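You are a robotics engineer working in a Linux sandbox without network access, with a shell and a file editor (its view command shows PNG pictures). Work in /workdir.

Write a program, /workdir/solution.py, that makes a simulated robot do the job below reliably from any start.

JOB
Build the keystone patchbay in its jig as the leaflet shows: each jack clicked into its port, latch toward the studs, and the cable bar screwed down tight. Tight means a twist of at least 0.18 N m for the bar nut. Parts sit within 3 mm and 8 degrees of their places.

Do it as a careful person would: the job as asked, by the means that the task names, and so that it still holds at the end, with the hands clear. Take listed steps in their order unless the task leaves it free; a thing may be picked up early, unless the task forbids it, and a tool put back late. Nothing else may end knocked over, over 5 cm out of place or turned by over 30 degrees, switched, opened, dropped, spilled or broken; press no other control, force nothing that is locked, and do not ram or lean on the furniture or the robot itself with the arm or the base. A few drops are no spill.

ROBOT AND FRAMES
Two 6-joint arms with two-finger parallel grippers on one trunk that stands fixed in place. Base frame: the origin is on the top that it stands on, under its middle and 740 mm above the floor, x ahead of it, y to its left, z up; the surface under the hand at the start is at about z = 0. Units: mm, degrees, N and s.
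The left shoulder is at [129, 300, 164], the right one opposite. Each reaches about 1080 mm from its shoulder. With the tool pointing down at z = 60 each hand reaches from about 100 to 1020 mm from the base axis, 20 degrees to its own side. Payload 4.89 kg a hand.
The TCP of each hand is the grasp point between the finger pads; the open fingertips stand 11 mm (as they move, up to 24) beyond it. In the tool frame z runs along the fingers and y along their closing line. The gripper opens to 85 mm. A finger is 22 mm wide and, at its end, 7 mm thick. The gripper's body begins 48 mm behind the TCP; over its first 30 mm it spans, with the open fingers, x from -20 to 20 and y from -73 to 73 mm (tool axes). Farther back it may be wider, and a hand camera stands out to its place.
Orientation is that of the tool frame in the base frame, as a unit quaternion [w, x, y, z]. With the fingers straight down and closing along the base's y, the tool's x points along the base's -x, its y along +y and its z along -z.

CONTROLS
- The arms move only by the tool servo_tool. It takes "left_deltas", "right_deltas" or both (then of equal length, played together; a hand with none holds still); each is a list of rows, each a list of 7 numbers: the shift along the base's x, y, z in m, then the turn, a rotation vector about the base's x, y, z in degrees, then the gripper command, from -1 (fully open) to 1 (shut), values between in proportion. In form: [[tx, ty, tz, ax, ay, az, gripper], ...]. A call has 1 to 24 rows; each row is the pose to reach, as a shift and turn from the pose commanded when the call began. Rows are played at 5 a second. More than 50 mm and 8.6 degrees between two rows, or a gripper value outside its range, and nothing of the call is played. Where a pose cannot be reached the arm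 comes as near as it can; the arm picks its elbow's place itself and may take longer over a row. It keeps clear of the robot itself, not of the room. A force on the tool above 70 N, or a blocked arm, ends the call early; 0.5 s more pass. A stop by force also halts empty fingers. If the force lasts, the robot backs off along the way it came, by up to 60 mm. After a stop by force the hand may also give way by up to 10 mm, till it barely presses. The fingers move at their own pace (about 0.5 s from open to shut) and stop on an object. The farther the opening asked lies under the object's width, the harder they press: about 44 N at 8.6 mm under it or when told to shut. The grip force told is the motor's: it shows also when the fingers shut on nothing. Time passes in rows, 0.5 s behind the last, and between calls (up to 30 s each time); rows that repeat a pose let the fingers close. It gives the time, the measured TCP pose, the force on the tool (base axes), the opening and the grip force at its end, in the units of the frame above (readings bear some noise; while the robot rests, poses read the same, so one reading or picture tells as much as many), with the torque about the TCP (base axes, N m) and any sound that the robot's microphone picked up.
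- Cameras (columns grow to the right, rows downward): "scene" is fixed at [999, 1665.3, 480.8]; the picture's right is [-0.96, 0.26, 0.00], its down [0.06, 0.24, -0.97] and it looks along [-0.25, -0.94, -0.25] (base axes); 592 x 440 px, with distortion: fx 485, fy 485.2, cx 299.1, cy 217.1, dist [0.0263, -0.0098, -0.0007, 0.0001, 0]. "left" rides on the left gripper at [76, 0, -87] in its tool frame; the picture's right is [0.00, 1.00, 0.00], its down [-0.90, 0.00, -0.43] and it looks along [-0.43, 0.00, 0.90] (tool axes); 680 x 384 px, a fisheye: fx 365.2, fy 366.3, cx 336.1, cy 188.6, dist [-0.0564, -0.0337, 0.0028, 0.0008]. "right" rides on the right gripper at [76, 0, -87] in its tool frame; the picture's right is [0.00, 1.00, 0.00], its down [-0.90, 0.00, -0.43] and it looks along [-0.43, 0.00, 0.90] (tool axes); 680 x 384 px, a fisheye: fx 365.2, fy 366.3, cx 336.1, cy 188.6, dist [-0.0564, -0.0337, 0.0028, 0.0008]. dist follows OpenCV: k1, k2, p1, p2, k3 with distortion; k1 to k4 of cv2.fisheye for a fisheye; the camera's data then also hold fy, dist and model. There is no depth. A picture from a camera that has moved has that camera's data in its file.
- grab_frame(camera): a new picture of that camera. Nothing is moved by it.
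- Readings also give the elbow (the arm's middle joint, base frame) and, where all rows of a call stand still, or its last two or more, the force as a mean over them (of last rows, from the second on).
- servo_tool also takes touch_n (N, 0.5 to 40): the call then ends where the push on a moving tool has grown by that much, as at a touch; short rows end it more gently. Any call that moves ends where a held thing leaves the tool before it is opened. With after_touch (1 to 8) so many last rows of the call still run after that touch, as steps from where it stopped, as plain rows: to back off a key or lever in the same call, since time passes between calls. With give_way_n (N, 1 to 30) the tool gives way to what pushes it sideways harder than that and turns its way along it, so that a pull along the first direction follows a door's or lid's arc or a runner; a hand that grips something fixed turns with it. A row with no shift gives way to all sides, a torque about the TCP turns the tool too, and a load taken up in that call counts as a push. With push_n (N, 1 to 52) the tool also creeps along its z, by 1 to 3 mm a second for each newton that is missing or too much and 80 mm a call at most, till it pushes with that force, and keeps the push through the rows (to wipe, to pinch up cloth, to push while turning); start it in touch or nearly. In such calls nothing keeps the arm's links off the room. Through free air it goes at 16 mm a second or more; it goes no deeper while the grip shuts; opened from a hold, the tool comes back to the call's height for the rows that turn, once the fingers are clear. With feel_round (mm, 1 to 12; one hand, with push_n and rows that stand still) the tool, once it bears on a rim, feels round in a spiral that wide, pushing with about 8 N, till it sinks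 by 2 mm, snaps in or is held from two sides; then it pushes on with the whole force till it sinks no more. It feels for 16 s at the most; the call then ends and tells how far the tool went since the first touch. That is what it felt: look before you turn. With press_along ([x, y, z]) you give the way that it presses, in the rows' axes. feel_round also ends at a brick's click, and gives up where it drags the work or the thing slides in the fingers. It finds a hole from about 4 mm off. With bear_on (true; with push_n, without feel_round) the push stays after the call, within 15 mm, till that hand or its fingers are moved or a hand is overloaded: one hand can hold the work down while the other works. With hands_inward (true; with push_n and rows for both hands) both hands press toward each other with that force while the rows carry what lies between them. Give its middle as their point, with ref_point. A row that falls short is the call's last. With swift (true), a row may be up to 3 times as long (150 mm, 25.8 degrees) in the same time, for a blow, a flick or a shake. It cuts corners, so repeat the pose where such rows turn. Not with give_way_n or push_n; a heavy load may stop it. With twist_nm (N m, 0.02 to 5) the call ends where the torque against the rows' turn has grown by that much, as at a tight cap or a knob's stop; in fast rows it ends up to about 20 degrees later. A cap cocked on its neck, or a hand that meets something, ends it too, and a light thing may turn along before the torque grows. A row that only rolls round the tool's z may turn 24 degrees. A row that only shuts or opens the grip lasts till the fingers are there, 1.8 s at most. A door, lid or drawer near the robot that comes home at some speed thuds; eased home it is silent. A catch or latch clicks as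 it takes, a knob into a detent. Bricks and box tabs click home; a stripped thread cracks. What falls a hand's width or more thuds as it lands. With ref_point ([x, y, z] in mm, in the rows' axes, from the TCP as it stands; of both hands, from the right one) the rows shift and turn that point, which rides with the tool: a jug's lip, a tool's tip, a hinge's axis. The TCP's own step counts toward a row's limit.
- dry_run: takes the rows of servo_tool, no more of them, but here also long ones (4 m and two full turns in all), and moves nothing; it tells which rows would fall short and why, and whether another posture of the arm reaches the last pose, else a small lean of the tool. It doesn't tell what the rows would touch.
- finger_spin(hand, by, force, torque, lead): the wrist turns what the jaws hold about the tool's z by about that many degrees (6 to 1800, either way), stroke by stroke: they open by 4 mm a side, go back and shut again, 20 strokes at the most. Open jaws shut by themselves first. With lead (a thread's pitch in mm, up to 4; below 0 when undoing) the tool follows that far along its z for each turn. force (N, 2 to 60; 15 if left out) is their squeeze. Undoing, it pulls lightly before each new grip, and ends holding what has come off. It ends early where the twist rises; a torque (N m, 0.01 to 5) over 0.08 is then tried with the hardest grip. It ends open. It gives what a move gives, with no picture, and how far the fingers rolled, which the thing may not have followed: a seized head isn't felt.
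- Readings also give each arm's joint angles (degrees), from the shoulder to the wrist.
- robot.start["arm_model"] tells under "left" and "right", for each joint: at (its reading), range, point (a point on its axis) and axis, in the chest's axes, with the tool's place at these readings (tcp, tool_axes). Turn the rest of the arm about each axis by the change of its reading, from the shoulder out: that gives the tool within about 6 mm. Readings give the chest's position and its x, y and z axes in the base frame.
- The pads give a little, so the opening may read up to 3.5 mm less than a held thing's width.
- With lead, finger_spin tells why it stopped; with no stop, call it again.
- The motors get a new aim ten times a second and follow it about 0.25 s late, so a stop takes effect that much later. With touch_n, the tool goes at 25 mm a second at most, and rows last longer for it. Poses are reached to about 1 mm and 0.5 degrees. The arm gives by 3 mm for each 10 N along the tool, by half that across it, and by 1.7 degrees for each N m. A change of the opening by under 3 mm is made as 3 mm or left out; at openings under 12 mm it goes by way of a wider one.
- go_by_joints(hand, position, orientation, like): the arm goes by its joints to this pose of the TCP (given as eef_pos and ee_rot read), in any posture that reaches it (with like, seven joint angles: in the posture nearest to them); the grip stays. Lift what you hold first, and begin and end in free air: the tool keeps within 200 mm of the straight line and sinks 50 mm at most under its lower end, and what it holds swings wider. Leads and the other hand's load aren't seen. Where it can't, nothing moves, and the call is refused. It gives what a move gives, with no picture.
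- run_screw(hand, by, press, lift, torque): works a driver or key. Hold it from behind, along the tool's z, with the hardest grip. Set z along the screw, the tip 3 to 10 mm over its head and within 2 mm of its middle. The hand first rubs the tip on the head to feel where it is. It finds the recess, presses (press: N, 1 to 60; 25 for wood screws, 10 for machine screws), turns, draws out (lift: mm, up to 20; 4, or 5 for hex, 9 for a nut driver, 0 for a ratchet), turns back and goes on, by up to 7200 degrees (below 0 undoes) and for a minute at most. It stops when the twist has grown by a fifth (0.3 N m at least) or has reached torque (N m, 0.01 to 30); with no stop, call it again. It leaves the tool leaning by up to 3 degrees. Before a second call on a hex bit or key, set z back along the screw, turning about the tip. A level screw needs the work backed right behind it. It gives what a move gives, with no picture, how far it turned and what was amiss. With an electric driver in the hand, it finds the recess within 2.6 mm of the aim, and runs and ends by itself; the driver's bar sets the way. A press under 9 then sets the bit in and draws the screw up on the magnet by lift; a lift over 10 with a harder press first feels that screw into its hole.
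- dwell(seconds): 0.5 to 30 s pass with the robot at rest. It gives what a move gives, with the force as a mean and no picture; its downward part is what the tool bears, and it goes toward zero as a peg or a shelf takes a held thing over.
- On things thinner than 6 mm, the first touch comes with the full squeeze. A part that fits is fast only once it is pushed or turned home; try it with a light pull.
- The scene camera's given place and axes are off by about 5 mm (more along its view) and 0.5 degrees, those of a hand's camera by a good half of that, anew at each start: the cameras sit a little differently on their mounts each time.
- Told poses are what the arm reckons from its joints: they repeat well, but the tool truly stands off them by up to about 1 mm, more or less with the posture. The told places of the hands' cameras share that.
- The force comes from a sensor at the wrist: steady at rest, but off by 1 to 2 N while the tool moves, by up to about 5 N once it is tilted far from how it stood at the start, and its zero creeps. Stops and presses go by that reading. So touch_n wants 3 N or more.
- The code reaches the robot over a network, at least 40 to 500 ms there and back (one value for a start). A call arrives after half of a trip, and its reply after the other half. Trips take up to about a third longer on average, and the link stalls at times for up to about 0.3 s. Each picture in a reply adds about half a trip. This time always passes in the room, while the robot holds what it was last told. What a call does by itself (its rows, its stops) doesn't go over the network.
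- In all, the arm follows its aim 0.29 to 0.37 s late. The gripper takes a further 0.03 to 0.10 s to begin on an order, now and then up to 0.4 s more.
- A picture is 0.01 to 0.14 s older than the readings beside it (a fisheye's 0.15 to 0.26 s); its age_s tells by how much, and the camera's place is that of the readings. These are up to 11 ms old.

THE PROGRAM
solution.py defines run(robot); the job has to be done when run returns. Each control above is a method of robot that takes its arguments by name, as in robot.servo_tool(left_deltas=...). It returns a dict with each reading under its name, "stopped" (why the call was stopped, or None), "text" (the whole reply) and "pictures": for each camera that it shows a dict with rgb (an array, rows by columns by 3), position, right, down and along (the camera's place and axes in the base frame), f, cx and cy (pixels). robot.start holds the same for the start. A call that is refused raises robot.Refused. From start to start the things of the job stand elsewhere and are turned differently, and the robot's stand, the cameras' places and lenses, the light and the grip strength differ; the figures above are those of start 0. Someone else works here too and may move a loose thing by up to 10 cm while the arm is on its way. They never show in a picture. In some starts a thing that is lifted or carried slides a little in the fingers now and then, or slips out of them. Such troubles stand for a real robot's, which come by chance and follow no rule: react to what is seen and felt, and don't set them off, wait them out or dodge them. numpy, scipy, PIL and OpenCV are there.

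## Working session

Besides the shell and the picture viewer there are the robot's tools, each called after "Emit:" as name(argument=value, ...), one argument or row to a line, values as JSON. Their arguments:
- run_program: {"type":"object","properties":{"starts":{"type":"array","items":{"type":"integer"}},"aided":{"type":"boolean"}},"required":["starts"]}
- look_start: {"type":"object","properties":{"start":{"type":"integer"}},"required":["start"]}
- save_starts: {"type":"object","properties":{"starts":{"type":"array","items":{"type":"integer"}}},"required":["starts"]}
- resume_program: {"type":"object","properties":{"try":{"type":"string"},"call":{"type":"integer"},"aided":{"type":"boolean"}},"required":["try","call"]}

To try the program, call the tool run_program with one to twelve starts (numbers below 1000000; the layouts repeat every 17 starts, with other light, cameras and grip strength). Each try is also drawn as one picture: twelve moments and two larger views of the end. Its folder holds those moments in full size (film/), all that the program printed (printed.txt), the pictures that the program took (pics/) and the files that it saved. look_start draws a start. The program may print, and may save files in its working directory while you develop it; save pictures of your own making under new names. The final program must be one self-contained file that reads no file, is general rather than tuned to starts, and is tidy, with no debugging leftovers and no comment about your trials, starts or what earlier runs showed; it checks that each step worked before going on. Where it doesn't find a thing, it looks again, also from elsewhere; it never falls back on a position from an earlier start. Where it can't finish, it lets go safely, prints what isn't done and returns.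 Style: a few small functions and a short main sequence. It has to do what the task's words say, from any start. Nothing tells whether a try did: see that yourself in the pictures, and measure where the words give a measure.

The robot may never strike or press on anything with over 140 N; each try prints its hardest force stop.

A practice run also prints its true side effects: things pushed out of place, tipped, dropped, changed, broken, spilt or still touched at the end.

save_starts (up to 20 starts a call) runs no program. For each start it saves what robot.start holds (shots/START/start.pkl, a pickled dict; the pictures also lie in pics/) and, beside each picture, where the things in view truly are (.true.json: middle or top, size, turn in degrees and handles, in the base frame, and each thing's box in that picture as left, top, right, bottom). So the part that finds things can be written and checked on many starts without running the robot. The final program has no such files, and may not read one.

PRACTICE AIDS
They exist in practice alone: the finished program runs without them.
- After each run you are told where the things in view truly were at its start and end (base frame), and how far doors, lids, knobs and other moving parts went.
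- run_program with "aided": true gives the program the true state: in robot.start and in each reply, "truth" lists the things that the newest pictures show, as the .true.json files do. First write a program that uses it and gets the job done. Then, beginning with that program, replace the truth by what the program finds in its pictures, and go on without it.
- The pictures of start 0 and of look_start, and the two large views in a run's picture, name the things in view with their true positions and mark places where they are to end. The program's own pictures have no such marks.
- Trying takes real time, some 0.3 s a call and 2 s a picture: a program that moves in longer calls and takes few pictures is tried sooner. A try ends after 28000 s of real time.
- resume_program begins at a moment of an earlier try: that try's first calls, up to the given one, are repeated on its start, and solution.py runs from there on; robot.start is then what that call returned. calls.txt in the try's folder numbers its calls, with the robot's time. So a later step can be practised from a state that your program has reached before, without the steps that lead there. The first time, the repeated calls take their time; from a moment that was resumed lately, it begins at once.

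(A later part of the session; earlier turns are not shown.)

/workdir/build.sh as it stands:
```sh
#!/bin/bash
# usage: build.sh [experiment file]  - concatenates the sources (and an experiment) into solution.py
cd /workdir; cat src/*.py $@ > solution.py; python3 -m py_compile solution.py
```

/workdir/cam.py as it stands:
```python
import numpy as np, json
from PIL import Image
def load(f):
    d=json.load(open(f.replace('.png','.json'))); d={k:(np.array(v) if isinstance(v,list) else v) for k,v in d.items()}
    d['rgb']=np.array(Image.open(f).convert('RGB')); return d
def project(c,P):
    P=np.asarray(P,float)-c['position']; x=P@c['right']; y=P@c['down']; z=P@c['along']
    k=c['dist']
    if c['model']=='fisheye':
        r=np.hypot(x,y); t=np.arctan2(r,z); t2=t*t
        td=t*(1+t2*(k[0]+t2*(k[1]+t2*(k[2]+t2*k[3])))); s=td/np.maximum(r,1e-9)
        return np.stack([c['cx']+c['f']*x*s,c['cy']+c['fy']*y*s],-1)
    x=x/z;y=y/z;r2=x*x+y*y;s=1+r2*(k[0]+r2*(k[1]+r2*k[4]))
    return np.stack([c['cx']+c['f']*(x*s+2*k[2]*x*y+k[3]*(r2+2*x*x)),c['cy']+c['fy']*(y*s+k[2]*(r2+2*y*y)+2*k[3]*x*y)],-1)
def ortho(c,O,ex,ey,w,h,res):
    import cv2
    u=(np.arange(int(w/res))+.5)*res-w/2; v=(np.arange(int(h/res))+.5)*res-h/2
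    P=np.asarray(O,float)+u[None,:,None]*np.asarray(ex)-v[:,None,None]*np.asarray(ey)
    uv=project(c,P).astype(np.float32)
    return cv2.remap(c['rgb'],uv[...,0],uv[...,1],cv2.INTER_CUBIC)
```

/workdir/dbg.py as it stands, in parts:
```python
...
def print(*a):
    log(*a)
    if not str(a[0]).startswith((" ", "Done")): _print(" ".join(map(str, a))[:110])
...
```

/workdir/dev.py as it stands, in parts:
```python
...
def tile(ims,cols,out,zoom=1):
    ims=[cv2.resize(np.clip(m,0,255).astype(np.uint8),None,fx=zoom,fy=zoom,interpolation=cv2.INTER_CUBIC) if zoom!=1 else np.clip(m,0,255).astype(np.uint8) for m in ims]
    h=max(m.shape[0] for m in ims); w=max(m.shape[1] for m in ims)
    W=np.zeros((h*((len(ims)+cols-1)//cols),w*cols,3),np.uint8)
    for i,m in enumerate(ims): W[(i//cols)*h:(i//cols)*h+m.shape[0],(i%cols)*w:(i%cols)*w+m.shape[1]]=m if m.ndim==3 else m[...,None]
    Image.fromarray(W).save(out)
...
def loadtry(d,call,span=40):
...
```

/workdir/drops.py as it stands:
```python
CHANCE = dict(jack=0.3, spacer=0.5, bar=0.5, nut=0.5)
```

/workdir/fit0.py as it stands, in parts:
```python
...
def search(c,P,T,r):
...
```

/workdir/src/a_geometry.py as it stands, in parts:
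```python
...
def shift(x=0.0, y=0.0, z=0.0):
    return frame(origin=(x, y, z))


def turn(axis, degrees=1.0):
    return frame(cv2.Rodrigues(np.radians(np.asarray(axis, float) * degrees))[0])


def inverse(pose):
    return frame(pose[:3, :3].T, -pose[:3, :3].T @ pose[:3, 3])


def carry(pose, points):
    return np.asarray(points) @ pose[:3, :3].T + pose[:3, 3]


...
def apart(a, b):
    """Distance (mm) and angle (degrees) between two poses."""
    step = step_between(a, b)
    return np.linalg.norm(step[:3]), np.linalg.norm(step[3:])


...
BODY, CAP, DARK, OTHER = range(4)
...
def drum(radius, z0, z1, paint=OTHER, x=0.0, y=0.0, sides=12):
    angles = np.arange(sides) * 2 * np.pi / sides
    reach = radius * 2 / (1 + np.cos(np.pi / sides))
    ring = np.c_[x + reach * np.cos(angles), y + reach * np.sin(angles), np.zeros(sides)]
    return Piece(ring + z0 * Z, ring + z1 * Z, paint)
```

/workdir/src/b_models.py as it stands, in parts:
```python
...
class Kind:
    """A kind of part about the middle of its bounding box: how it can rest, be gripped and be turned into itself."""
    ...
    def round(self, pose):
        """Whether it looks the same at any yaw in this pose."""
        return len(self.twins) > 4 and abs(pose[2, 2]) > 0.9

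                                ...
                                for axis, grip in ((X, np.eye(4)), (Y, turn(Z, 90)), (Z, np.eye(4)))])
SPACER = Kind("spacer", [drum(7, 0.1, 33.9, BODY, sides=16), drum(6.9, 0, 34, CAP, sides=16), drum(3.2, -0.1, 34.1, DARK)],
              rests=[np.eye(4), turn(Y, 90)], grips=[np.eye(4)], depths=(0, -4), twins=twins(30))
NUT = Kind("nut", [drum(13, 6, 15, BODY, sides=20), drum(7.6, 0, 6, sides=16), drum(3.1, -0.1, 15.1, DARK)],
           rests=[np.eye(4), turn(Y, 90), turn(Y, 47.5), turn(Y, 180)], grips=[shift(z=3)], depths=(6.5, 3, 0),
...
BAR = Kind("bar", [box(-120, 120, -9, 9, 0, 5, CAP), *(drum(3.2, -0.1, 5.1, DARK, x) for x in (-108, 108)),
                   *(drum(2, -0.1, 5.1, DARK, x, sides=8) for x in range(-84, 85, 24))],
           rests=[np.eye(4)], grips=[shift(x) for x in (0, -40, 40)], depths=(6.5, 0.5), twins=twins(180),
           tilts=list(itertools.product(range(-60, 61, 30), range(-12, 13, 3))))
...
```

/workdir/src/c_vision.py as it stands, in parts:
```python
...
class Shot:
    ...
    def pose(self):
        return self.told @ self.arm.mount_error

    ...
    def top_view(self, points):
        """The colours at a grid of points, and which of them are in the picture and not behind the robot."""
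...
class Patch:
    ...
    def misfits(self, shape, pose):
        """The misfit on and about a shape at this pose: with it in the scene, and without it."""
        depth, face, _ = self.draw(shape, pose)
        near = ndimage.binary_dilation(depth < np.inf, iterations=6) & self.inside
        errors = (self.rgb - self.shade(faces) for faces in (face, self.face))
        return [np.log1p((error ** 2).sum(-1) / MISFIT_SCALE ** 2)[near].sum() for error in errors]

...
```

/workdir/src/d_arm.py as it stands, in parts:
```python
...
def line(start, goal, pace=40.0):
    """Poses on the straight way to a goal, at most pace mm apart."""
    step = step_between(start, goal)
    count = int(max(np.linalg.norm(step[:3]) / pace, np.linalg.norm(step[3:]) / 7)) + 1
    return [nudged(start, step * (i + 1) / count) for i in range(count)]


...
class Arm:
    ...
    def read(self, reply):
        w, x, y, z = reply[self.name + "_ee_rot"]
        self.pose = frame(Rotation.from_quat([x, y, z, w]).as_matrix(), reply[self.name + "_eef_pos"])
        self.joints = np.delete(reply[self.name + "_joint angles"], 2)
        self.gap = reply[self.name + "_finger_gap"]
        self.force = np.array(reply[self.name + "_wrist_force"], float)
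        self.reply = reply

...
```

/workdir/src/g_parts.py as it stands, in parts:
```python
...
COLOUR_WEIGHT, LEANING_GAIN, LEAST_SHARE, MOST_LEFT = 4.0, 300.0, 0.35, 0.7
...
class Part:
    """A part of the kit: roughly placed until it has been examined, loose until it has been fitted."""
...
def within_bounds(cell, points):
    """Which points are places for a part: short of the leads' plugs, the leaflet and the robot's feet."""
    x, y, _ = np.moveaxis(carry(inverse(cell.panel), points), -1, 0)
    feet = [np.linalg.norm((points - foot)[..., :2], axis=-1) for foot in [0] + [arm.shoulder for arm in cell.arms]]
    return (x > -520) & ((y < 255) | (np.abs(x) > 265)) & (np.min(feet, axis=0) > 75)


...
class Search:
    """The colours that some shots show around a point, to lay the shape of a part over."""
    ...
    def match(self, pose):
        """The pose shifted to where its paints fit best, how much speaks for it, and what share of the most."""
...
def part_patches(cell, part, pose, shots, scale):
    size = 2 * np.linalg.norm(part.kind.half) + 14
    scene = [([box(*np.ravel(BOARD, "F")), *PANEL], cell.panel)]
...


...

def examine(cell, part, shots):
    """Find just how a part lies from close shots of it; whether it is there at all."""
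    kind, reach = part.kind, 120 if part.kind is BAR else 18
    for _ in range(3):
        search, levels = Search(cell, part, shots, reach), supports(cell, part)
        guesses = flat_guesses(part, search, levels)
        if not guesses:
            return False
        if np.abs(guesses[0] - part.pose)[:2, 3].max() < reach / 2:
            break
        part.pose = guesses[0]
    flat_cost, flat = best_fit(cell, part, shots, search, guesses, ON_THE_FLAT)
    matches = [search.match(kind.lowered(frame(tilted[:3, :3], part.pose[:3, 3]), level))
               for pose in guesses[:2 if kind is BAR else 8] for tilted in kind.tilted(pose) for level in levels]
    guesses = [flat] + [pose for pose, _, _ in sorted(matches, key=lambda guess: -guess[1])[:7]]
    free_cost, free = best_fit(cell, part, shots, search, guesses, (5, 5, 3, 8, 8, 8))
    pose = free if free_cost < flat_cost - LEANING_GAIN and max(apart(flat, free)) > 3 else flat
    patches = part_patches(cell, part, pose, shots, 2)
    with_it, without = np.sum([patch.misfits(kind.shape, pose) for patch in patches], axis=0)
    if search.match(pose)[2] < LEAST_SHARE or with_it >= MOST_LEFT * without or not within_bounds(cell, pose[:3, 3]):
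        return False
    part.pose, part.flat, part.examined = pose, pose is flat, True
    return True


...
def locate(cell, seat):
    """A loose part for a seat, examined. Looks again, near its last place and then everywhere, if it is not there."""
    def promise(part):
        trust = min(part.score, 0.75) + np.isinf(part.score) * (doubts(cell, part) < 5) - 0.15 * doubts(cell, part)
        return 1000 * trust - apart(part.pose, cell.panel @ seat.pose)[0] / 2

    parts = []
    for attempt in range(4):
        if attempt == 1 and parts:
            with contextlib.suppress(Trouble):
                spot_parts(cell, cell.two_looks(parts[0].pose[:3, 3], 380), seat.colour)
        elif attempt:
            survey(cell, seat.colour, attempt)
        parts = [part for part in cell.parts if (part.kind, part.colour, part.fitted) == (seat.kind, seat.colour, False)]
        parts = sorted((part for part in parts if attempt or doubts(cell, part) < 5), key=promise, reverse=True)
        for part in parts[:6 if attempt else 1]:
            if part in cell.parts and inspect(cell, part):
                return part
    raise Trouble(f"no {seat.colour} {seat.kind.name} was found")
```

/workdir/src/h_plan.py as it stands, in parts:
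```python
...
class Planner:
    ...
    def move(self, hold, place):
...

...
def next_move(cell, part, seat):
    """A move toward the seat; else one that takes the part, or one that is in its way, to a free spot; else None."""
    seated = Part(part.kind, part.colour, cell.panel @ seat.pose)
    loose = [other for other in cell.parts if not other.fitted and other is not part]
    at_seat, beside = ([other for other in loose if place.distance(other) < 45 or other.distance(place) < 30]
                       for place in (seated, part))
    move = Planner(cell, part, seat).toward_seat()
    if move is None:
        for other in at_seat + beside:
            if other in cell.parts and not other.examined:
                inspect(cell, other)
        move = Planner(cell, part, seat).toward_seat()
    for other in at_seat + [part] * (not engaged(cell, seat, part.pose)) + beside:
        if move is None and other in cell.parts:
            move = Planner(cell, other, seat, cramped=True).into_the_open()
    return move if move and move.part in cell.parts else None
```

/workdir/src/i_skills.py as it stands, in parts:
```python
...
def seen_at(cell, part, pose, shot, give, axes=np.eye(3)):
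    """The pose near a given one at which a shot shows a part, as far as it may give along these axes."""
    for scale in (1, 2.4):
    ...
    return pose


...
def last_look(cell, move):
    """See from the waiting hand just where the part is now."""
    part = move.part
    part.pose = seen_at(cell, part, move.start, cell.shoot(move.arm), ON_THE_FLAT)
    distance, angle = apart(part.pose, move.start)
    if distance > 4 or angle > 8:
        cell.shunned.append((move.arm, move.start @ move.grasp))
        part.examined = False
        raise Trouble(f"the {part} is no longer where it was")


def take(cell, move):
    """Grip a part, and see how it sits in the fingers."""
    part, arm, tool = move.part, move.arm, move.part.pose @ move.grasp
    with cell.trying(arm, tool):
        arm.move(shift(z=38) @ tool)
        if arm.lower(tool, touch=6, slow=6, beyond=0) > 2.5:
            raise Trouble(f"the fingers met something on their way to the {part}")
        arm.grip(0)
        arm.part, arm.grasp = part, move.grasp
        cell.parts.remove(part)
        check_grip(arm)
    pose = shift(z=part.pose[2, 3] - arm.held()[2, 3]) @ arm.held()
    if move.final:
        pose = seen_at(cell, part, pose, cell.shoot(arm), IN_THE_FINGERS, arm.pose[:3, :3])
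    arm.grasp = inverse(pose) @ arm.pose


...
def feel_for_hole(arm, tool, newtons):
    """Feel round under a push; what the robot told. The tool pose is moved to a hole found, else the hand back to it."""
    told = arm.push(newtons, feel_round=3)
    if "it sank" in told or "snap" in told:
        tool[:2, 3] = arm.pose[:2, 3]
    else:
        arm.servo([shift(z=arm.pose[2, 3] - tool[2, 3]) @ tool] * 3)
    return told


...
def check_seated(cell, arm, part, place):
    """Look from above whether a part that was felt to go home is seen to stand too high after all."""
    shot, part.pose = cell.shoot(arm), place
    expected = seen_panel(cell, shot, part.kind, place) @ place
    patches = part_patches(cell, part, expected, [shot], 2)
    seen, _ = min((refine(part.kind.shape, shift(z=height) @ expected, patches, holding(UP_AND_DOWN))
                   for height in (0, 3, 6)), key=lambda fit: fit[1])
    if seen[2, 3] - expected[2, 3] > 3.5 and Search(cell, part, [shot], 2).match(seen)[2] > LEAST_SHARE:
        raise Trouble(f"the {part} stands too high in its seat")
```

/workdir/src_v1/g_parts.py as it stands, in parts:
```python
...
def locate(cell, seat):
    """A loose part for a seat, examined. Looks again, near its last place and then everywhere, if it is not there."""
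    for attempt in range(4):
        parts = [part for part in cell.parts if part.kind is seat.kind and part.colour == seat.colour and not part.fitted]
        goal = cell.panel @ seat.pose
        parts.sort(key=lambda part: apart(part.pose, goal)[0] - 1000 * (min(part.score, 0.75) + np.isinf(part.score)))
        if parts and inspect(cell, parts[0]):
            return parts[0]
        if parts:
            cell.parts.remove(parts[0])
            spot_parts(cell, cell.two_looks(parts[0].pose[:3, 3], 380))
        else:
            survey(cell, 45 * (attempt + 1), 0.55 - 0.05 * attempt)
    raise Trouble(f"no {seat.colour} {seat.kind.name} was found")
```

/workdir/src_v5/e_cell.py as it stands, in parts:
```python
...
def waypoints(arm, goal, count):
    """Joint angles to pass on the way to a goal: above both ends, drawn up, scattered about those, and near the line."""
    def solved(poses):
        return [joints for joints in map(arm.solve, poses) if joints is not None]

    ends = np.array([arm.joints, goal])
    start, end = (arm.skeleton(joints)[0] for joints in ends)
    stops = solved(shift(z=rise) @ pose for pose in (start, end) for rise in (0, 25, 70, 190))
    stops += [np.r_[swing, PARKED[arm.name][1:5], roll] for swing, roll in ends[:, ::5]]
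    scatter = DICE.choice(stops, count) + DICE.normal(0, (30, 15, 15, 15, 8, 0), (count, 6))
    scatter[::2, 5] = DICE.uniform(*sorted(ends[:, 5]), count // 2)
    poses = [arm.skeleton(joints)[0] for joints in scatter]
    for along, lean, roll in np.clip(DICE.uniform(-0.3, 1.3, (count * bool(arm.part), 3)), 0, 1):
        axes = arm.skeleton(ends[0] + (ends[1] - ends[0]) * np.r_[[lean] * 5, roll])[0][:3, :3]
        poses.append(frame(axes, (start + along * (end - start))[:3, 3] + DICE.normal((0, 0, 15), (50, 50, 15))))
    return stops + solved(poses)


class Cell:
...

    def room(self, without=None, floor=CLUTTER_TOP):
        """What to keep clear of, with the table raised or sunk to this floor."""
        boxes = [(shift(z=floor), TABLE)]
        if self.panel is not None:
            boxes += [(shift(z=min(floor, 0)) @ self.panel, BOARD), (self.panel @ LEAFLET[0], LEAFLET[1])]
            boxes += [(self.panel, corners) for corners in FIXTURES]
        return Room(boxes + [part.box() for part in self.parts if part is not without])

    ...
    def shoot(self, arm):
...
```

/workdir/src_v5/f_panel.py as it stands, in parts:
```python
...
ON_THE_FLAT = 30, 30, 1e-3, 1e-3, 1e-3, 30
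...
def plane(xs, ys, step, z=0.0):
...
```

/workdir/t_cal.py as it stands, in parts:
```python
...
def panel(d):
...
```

View /workdir/v/leaf.png

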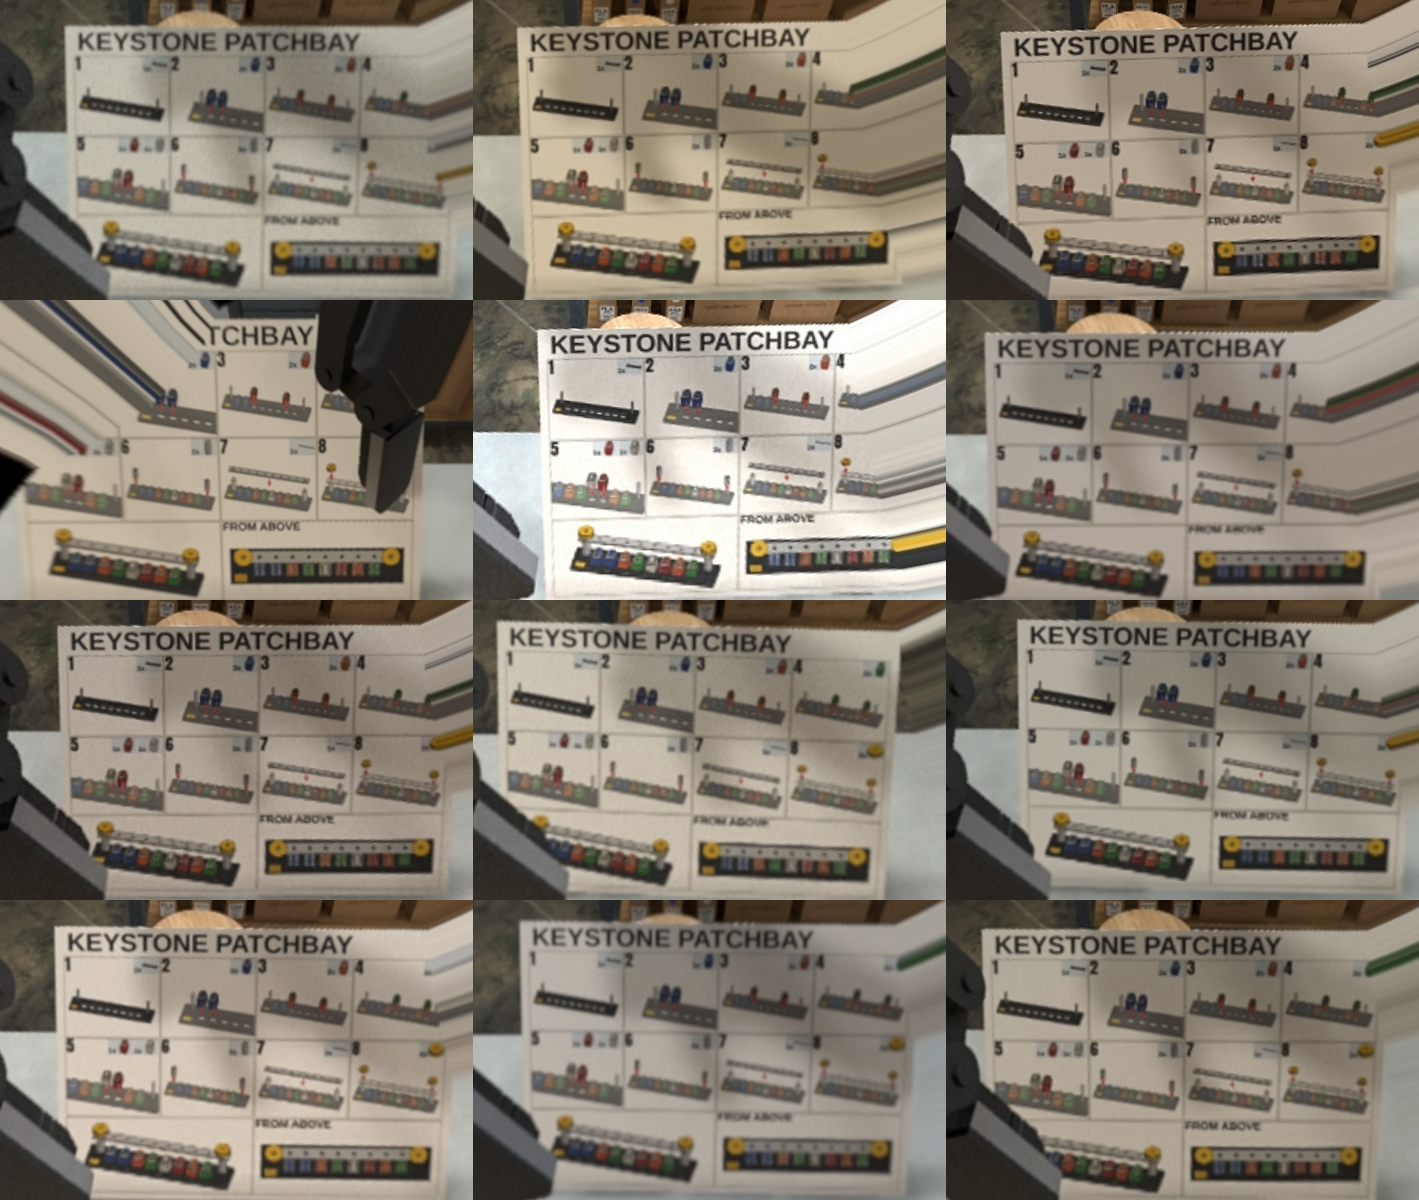

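```bash
cd /workdir && cat /tmp/bash_jobs.1000/ab98e89f374b/stdout; sleep 200; wc -l tg0.txt; grep -h GONE tg0.txt; grep -h there tg0.txt | sort -k6 -n | head -5; grep -h there tg0.txt | sort -k7 -n | tail -5
```

```text
  113 tg0.txt
  138 tg1.txt
  251 total
043_start47 645 white bar GONE 0.96 0.39 [0.7 0.1]
043_start47 664 white bar GONE 0.96 0.43 [1.2 0. ]
043_start54 271 orange jack GONE -0.81 1.26 [ 8.9 11.2]
043_start48 103 blue jack GONE 0.48 0.35 [0.9 0.2]
043_start50 376 red jack GONE 0.7 0.41 [0.5 0.8]
043_start57 125 blue jack GONE 0.97 0.32 [1.  0.8]
047_start60 217 orange jack GONE -0.82 0.79 [2.3 6. ]
047_start62 147 blue jack GONE 0.97 0.25 [0.4 0.1]
043_start56 504 white jack there -0.01 0.3 [0.5 0.6]
043_start56 340 green jack there 0.23 0.38 [0.2 0.3]
043_start48 204 blue jack there 0.35 0.37 [0.3 0.1]
043_start57 507 white jack there 0.41 0.43 [0.4 0.5]
043_start48 479 red jack there 0.43 0.34 [0.7 0.8]
047_start60 495 red jack there 0.44 0.3 [0.6 1. ]
043_start57 478 red jack there 0.47 0.32 [0.3 0.1]
043_start49 453 red jack there 0.49 0.35 [0.3 0.7]
043_start56 476 red jack there 0.51 0.36 [0.4 0.6]
043_start56 101 blue jack there 0.52 0.35 [0.8 0.5]
043_start50 403 red jack there 0.68 0.43 [0.2 0.6]
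043_start50 480 white jack there 0.92 0.43 [0.4 0.6]
043_start54 603 white jack there 0.96 0.43 [1. 1.]
043_start57 507 white jack there 0.41 0.43 [0.4 0.5]
043_start48 407 green jack there 0.68 0.44 [0.9 0.6]
047_start62 291 orange jack there 0.84 0.45 [0.2 0.3]
047_start62 80 blue jack there 0.84 0.46 [0.7 0. ]
043_start56 553 white jack there 0.58 0.48 [0.3 0.5]
043_start56 528 white jack there 0.66 0.49 [0.2 0.2]
043_start54 230 orange jack there 0.63 0.5 [0.3 0.5]
167 tg0.txt
043_start47 645 white bar GONE 0.96 0.39 [0.7 0.1]
043_start47 664 white bar GONE 0.96 0.43 [1.2 0. ]
043_start54 271 orange jack GONE -0.81 1.26 [ 8.9 11.2]
043_start59 166 blue jack GONE 0.94 0.25 [0.6 0. ]
043_start56 504 white jack there -0.01 0.3 [0.5 0.6]
043_start56 340 green jack there 0.23 0.38 [0.2 0.3]
043_start49 453 red jack there 0.49 0.35 [0.3 0.7]
043_start56 476 red jack there 0.51 0.36 [0.4 0.6]
043_start56 101 blue jack there 0.52 0.35 [0.8 0.5]
043_start54 603 white jack there 0.96 0.43 [1. 1.]
047_start61 645 white jack there 1.0 0.43 [0.6 1.3]
043_start56 553 white jack there 0.58 0.48 [0.3 0.5]
043_start56 528 white jack there 0.66 0.49 [0.2 0.2]
043_start54 230 orange jack there 0.63 0.5 [0.3 0.5]
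```

```bash
cd /workdir && awk '$1>=634 && $1<=695' runs/043_start47/log.txt | cut -c1-170; cat runs/043_start47/printed.txt | head; grep -h -B3 -A5 "MOVE white.*width 18" runs/04[37]_*/log.txt | grep "touch_n': 6" | awk '{print $7}' | tr '\n' ' '
```

```text
 635   1242  LOCATE the cable bar on the spacers
 641   1248  examine white True [45.2 71.5  9.2] LEANING 
 641   1248  MOVE white right [45.2 71.5  9.2] -> [90.  72.  10.9] lean 0 0 width 18.0 CRAMPED
 645   1282  seen_at [ 0.6  0.4  0.   0.  -0.  -0. ] 
 647   1288    servo_ {'touch_n': 6} z 36.2 F [1.0, 1.0, 0.7] Tz 0.01 gap 26.5 
 650   1292  Trouble with the cable bar on the spacers: the white bar is not in the fingers as it should be.
 650   1292  LOCATE the cable bar on the spacers
 656   1298  examine white True [45.1 71.4  9.6] LEANING 
 656   1298  MOVE white left [45.1 71.4  9.6] -> [90.  72.  11.5] lean 2 2 width 18.0 CRAMPED
 664   1346  seen_at [ 1.1 -0.3  0.  -0.   0.   0. ] 
 666   1351    servo_ {'touch_n': 6} z 37.1 F [-0.1, -0.3, -0.1] Tz 0.0 gap 26.5 
 669   1355  Trouble with the cable bar on the spacers: the white bar is not in the fingers as it should be.
 669   1355  LOCATE the cable bar on the spacers
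 675   1361  examine white True [44.7 70.6 10.6] flat 
 675   1361  MOVE white left [44.7 70.6 10.6] -> seat lean 0 0 width 18.0 
 679   1393  seen_at [ 0.5 -0.9 -0.   0.  -0.   0.2] 
 681   1398    servo_ {'touch_n': 6} z 33.8 F [-0.4, -0.4, -0.3] Tz -0.02 gap 34.5 
 683   1399  held gap 17.9 
 683   1399  seen_at [ 0.9  0.7  0.  -0.   0.   0.5] 
 687   1404  held gap 17.9 
 687   1404  seen_at [ 0.5  0.1 -0.   0.  -0.   0.1] 
 687   1404  panel [ 2.5 -1.6 -0.   0.  -0.   0.2]
 690   1409    servo_ {'touch_n': 7} z 80.9 F [-0.7, -0.2, -0.8] Tz -0.06 gap 17.9 
 691   1411    servo_ {'touch_n': 10} z 78.3 F [-0.2, 0.6, 0.7] Tz -0.07 gap 17.9 touch
 694   1414  panel [ 2.  -0.9 -0.  -0.   0.  -0.1]
 694   1414  Done: the cable bar on the spacers.
 694   1414  LOCATE the nut on stud 1
Trouble with the cable bar on the spacers: the white bar is not in the fingers as it should be.
Trouble with the cable bar on the spacers: the white bar is not in the fingers as it should be.
sim 1751.5 real 2593 calls 859
44.9 36.2 37.1 33.8 40.0 40.0 40.6 40.5 39.8 40.4 40.6 40.1 36.8 39.9 39.9 40.0 40.2 40.1 40.0 40.6 40.1 40.1 40.4 40.6 40.5 
```

```bash
cd /workdir && cat > t_bar2.py <<'E'
from dev import *
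_bf=best_fit
def best_fit(cell,part,shots,search,guesses,give):
    c,p=_bf(cell,part,shots,search,guesses,give); Q=inverse(cell.panel)@p
    print('   ',round(c),Q[:3,3],Rotation.from_matrix(Q[:3,:3]).as_rotvec(degrees=True)); return c,p
import dev; dev.best_fit=best_fit
ims=[]
for d,call in (('043_start47',641),('043_start47',656),('043_start47',675),('044_start49',1104),('046_start50',1018)):
    cell,S=loadtry('runs/'+d,call,5); sh=[S[c] for c in sorted(S) if c<=call][-2:]
    p=[p for p in cell.parts if p.kind is BAR][0]
    print(d,call,examine(cell,p,sh),p.flat); ims+=[s.rgb for s in sh]
tile(ims[:4],2,'v/bar.png')
E
OMP_NUM_THREADS=1 python3 t_bar2.py
```

```text
    15335 [45.42 71.25 10.64] [   0.04    0.01 -165.22]
    14894 [45.2  71.52  9.16] [   0.25   -0.   -165.32]
043_start47 641 True True
    11238 [45.04 71.72 10.64] [   0.04    0.01 -165.26]
    10900 [45.09 71.37  9.53] [   0.12   -3.9  -165.23]
043_start47 656 True True
    17223 [44.75 70.61 10.64] [   0.04    0.01 -165.43]
    16966 [44.61 70.89  9.46] [  -0.23    1.13 -165.3 ]
043_start47 675 True True
    17505 [ 3.94 72.28 10.61] [  0.05  -0.02 176.33]
    17480 [ 3.83 72.48 10.77] [ -0.46  -7.89 176.14]
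044_start49 1104 True True
    15663 [47.16 49.27 10.62] [ -0.02  -0.02 176.12]
    15501 [47.11 49.42 10.31] [ -0.61  -2.93 176.01]
046_start50 1018 True True
```

View /workdir/v/bar.png

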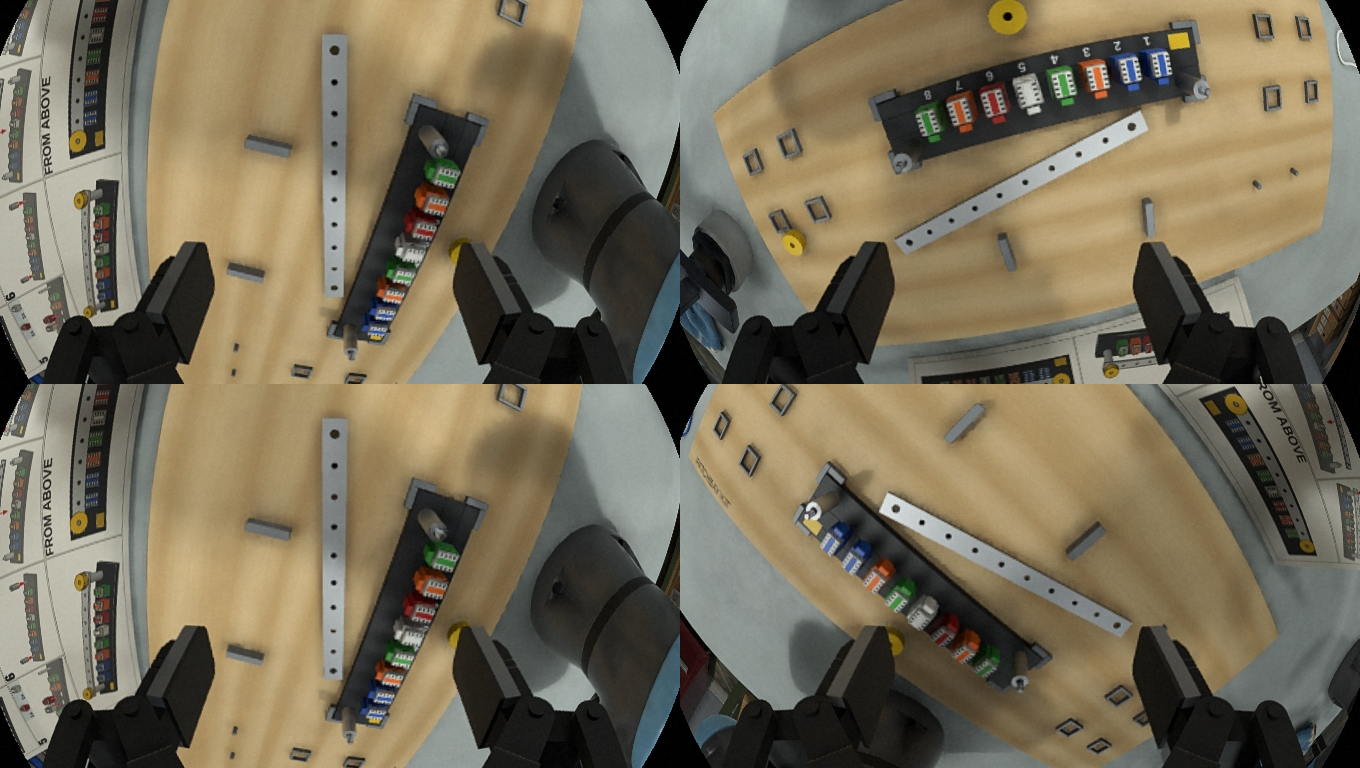

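```bash
cd /workdir && cat > t_when.py <<'E'
from dev import *
cell,S=loadtry('runs/043_start47',400,400); out=[]
a=carry(cell.panel,plane((-100,100),(126,135),2,25)); b=carry(cell.panel@shift(45,71)@turn(Z,14.7),plane((-100,100),(-4,5),2,13))
for c in sorted(S):
    r=[]
    for g in (a,b):
        rgb,seen=S[c].top_view(g); r.append(round(float(np.median(rgb[seen][:,2]/rgb[seen][:,0])),2) if seen.mean()>.25 else None)
    if r!=[None,None]: out.append(f'{c}:{r}')
print(' '.join(out))
E
OMP_NUM_THREADS=1 python3 t_when.py; grep "MOVE\|Done" runs/043_start47/log.txt | cut -c1-120 | sed -n 1,40p
```

```text
7:[1.08, 0.65] 11:[1.07, 0.63] 14:[1.06, 0.64] 17:[1.07, 0.65] 20:[1.1, 0.64] 27:[1.03, 0.61] 31:[None, 0.6] 34:[1.02, 0.62] 37:[None, 0.62] 41:[0.97, 0.61] 45:[1.03, 0.61] 48:[1.04, 0.62] 52:[1.02, 0.62] 55:[1.03, 0.64] 59:[1.04, 0.63] 62:[None, 0.65] 69:[0.95, 0.64] 72:[1.08, 0.65] 83:[1.05, 0.63] 96:[1.04, 0.63] 100:[1.03, 0.62] 104:[1.02, None] 118:[1.04, 0.62] 121:[1.03, 0.63] 125:[1.03, 0.64] 129:[1.02, 0.62] 133:[1.02, 0.64] 163:[1.04, 0.64] 166:[1.03, 0.63] 170:[1.02, 0.64] 184:[1.03, 0.63] 187:[1.03, 0.63] 191:[1.03, 0.61] 195:[1.02, 0.58] 199:[1.02, 0.63] 208:[1.02, None] 211:[None, 0.65] 219:[None, 0.64] 232:[1.09, 0.63] 235:[1.06, 0.65] 243:[1.03, 0.66] 247:[1.03, 0.66] 251:[1.02, 0.62] 272:[1.08, 0.65] 285:[1.06, 0.61] 288:[1.08, 0.64] 296:[None, 0.59] 309:[1.02, 0.62] 312:[1.03, 0.62] 316:[1.04, 0.61] 320:[1.04, 0.63] 324:[1.02, 0.61] 336:[1.01, 0.62] 353:[1.03, 0.62] 356:[1.02, 0.62] 361:[1.03, 0.61] 365:[1.03, 0.59] 370:[1.02, 0.6] 379:[1.03, None] 382:[None, 0.6] 403:[1.07, 0.65] 406:[1.06, 0.63] 414:[1.03, 0.59] 418:[None, 0.6] 422:[1.02, 0.61] 440:[1.01, None] 457:[1.06, 0.64] 460:[1.08, 0.65] 468:[1.03, 0.59] 472:[1.04, 0.61] 476:[1.02, 0.61] 513:[1.06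, 0.65] 521:[None, 0.65] 525:[None, 0.64] 529:[1.03, 0.6] 539:[1.07, None] 542:[1.04, 0.64] 558:[1.07, None] 566:[1.07, None] 569:[1.05, 0.68] 572:[1.08, None] 580:[1.03, 0.6] 593:[1.03, 0.62] 596:[1.04, 0.63] 600:[1.03, 0.62] 608:[1.02, 0.61] 615:[1.02, 0.62] 618:[1.03, 0.62] 621:[1.03, 0.62] 625:[1.03, 0.63] 638:[0.64, 1.03] 641:[0.62, 1.03] 645:[0.64, 1.03] 653:[0.64, 1.03] 656:[0.63, 1.04] 664:[0.67, 1.09] 672:[0.67, 1.09] 675:[0.67, 1.07] 679:[0.66, 1.1] 683:[0.63, 1.1] 687:[0.66, 0.66] 694:[0.66, 0.64] 718:[None, 0.61] 778:[None, 0.6] 796:[None, 0.61]
  75    149  MOVE blue right [-132.3   96.4   16.1] -> [-90.   72.   16.1] lean 0 0 width 31.4 
 100    210  MOVE blue right [-90.4  72.1  16.1] -> [-45.   72.   23.7] lean 45 45 width 24.6 
 121    249  MOVE blue right [-44.9  72.1  23.7] -> seat lean 0 0 width 24.6 
 139    275  Done: the blue jack in port 1.
 145    284  MOVE blue right [335.8 173.7  16.3] -> [-0.  72.  16.1] lean 0 0 width 24.6 
 166    337  MOVE blue right [ 0.  71.3 16.1] -> [-0.  72.  23.7] lean 45 45 width 24.6 
 187    375  MOVE blue right [-0.7 71.9 23.7] -> seat lean 0 0 width 24.6 
 205    402  Done: the blue jack in port 2.
 211    408  MOVE orange left [-173.6   50.3   16. ] -> [-90.   72.   23.7] lean 30 60 width 24.6 
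 235    458  MOVE orange right [-89.6  72.   23.7] -> seat lean 0 0 width 24.6 
 257    500  Done: the orange jack in port 3.
 263    507  MOVE orange left [257.4  98.9  16.2] -> [90.  72.  16.1] lean 45 45 width 31.4 
 288    575  MOVE orange right [90.  73.8 16.2] -> [45.  72.  23.7] lean 45 45 width 24.6 
 312    624  MOVE orange right [44.9 71.8 23.7] -> seat lean 0 0 width 24.6 
 330    652  Done: the orange jack in port 7.
 336    659  MOVE green right [182.1 -68.   16.2] -> [90.  72.  23.7] lean 30 60 width 24.6 
 356    699  MOVE green right [88.8 71.5 23.7] -> seat lean 0 0 width 24.6 
 376    738  Done: the green jack in port 4.
 382    744  MOVE green left [203.1  58.3  16.2] -> [135.   72.   23.7] lean 45 45 width 24.6 
 406    795  MOVE green right [135.6  72.6  23.8] -> seat lean 0 0 width 24.6 
 428    837  Done: the green jack in port 8.
 440    864  MOVE red left [-288.8  151.7   16. ] -> [90.  72.  23.7] lean 30 60 width 24.6 
 460    900  MOVE red right [89.3 72.7 23.7] -> seat lean 0 0 width 24.6 
 482    943  Done: the red jack in port 6.
 492    964  MOVE white left [-332.5  -48.3   15.9] -> [-135.    72.    23.7] lean 30 60 width 24.6 
 513   1007  MOVE white right [-135.1   71.6   23.6] -> seat lean 0 0 width 24.6 
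 536   1058  Done: the white jack in port 5.
 542   1065  MOVE steel left [-131.8  196.8   25.1] -> seat lean 0 0 width 14.1 
 566   1114  Done: the spacer on stud 1.
 572   1122  MOVE steel right [ 48.9 202.9  25.2] -> [90.  72.  25.1] lean 15 15 width 14.1 
 596   1166  MOVE steel right [89.9 71.8 25.2] -> seat lean 0 0 width 14.1 
 615   1194  Done: the spacer on stud 2.
 621   1201  MOVE white right [  2.1 130.8  21.3] -> [45.  72.  10.6] lean 1 0 width 18.0 
 641   1248  MOVE white right [45.2 71.5  9.2] -> [90.  72.  10.9] lean 0 0 width 18.0 CRAMPED
 656   1298  MOVE white left [45.1 71.4  9.6] -> [90.  72.  11.5] lean 2 2 width 18.0 CRAMPED
 675   1361  MOVE white left [44.7 70.6 10.6] -> seat lean 0 0 width 18.0 
 694   1414  Done: the cable bar on the spacers.
 702   1435  MOVE yellow right [  9.9 -58.2  15.6] -> seat lean 0 0 width 26.2 
 778   1592  Done: the nut on stud 1.
 784   1602  MOVE yellow right [277.8  64.9  15.7] -> seat lean 0 0 width 26.2 
```

```bash
cd /workdir && python3 - <<'E'
def sub(f,a,b):
    s=open(f).read(); assert s.count(a)==1,(f,a,s.count(a)); open(f,'w').write(s.replace(a,b))
sub('src/g_parts.py','''def examine(cell, part, shots):''','''def signs(cell, part, pose, shots):
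    """Whether the colours, and whether the edges in some shots speak for a part at this pose."""
    patches = part_patches(cell, part, pose, shots, 2)
    with_it, without = np.sum([patch.misfits(part.kind.shape, pose) for patch in patches], axis=0)
    there = Search(cell, Part(part.kind, part.colour, pose), shots, 2)
    return there.match(pose)[2] > LEAST_SHARE, with_it < MOST_LEFT * without


def examine(cell, part, shots):''')
sub('src/g_parts.py','''    patches = part_patches(cell, part, pose, shots, 2)
    with_it, without = np.sum([patch.misfits(kind.shape, pose) for patch in patches], axis=0)
    if search.match(pose)[2] < LEAST_SHARE or with_it >= MOST_LEFT * without or not within_bounds(cell, pose[:3, 3]):
        return False
''','''    if not (all(signs(cell, part, pose, shots)) and within_bounds(cell, pose[:3, 3])):
        return False
''')
sub('src/i_skills.py','''    part = move.part
    part.pose = seen_at(cell, part, move.start, cell.shoot(move.arm), ON_THE_FLAT)
    distance, angle = apart(part.pose, move.start)
    if distance > 4 or angle > 8:
''','''    part, shot = move.part, cell.shoot(move.arm)
    part.pose = seen_at(cell, part, move.start, shot, ON_THE_FLAT)
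    distance, angle = apart(part.pose, move.start)
    if distance > 4 or angle > 8 or not any(signs(cell, part, part.pose, [shot])):
''')
sub('src/i_skills.py','''    if seen[2, 3] - expected[2, 3] > 3.5 and Search(cell, part, [shot], 2).match(seen)[2] > LEAST_SHARE:''','''    if seen[2, 3] - expected[2, 3] > 3.5 and all(signs(cell, part, seen, [shot])):''')
sub('src/i_skills.py','''    """Grip a part, and see how it sits in the fingers."""''','''    """Grip a part, and see how it sits in the fingers. For the thin bar they go on down as far as the board."""''')
sub('src/i_skills.py','slow=6, beyond=0) > 2.5:','slow=6, beyond=2.5 * (part.kind is BAR)) > 2.5:')
sub('src/b_models.py','depths=(6.5, 0.5), twins','depths=(4, 0.5), twins')
sub('src/b_models.py','''SPACER = Kind("spacer", [drum(7, 0.1, 33.9, BODY, sides=16), drum(6.9, 0, 34, CAP, sides=16), drum(3.2, -0.1, 34.1, DARK)],
''','''SPACER = Kind("spacer", [drum(7, 0.1, 33.9, BODY, sides=16), drum(6.9, 0, 34, CAP, sides=16),
                         drum(3.2, -0.1, 34.1, DARK)],
''')
sub('src/e_cell.py','''"""Joint angles to pass on the way to a goal: above both ends, drawn up, scattered about those, and near the line."""''','''"""Joint angles to pass on the way to a goal: above both ends, drawn up, scattered about those, near the line."""''')
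sub('src/g_parts.py','''        parts = [part for part in cell.parts if (part.kind, part.colour, part.fitted) == (seat.kind, seat.colour, False)]
''','''        parts = [part for part in cell.parts if part.kind is seat.kind and part.colour == seat.colour and not part.fitted]
''')
sub('src/g_parts.py','''        parts = [part for part in cell.parts if part.kind is seat.kind and part.colour == seat.colour and not part.fitted]
''','''        parts = [part for part in cell.loose() if part.kind is seat.kind and part.colour == seat.colour]
''')
sub('src/e_cell.py','''    def room(self, without=None''','''    def loose(self):
        return [part for part in self.parts if not part.fitted]

    def room(self, without=None''')
sub('src/h_plan.py','''    loose = [other for other in cell.parts if not other.fitted and other is not part]
''','''    loose = [other for other in cell.loose() if other is not part]
''')
sub('src/i_skills.py','''"""Feel round under a push; what the robot told. The tool pose is moved to a hole found, else the hand back to it."""''','''"""Feel round under a push; what the robot told. The tool pose moves to a hole found, else the hand back to it."""''')
E
awk 'length>120{print FILENAME":"FNR": "length}' src/*.py
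(OMP_NUM_THREADS=1 python3 t5.py 0 > t50.txt 2>&1 &) ; OMP_NUM_THREADS=1 python3 t5.py 1 > t51.txt 2>&1; sleep 45; python3 t5s.py | cut -c1-150; cat t50.txt t51.txt; pgrep -f t5.py
```

```text
jack 110 flat 106 score [0. 0. 0.] time 6.0 gain [0. 0. 0. 0.] err sd [0.55 0.63 0.18] [1.34 1.79 1.9 ]
spacer 28 flat 28 score [0. 0. 0.] time 1.4 gain [0. 0. 0. 0.] err sd [0.58 0.56 0.  ] [1.62 1.5  0.1 ]
nut 25 flat 25 score [0. 0. 0.] time 2.5 gain [0. 0. 0. 0.] err sd [0.42 0.51 0.2 ] [1.21 1.59 1.4 ]
17 10 red True 0.0 flat False tilt 111 109 e [-0.2 -0.3 -0. ] base 43 gain 0 0 [0. 0. 0. 0. 0. 0.]
21 11 red True 0.0 flat False tilt 109 107 e [-0.9 -0.7  0.2] base 44 gain 0 0 [0. 0. 0. 0. 0. 0.]
19 0 green True 0.0 flat False tilt 109 108 e [-0.1  1.  -0.4] base 36 gain 0 0 [0. 0. 0. 0. 0. 0.]
28 11 blue True 0.0 flat False tilt 102 100 e [-0.7 -1.4 -2. ] base 45 gain 0 0 [0. 0. 0. 0. 0. 0.]
19 3 yellow not there
27 0 blue not there
```

```bash
cd /workdir && echo 'CHANCE = dict(jack=0.15, spacer=0.5, bar=0.7, nut=0.45)' > drops.py && ./build.sh dbg.py drops.py inj.py
```

```text
(no output)
```

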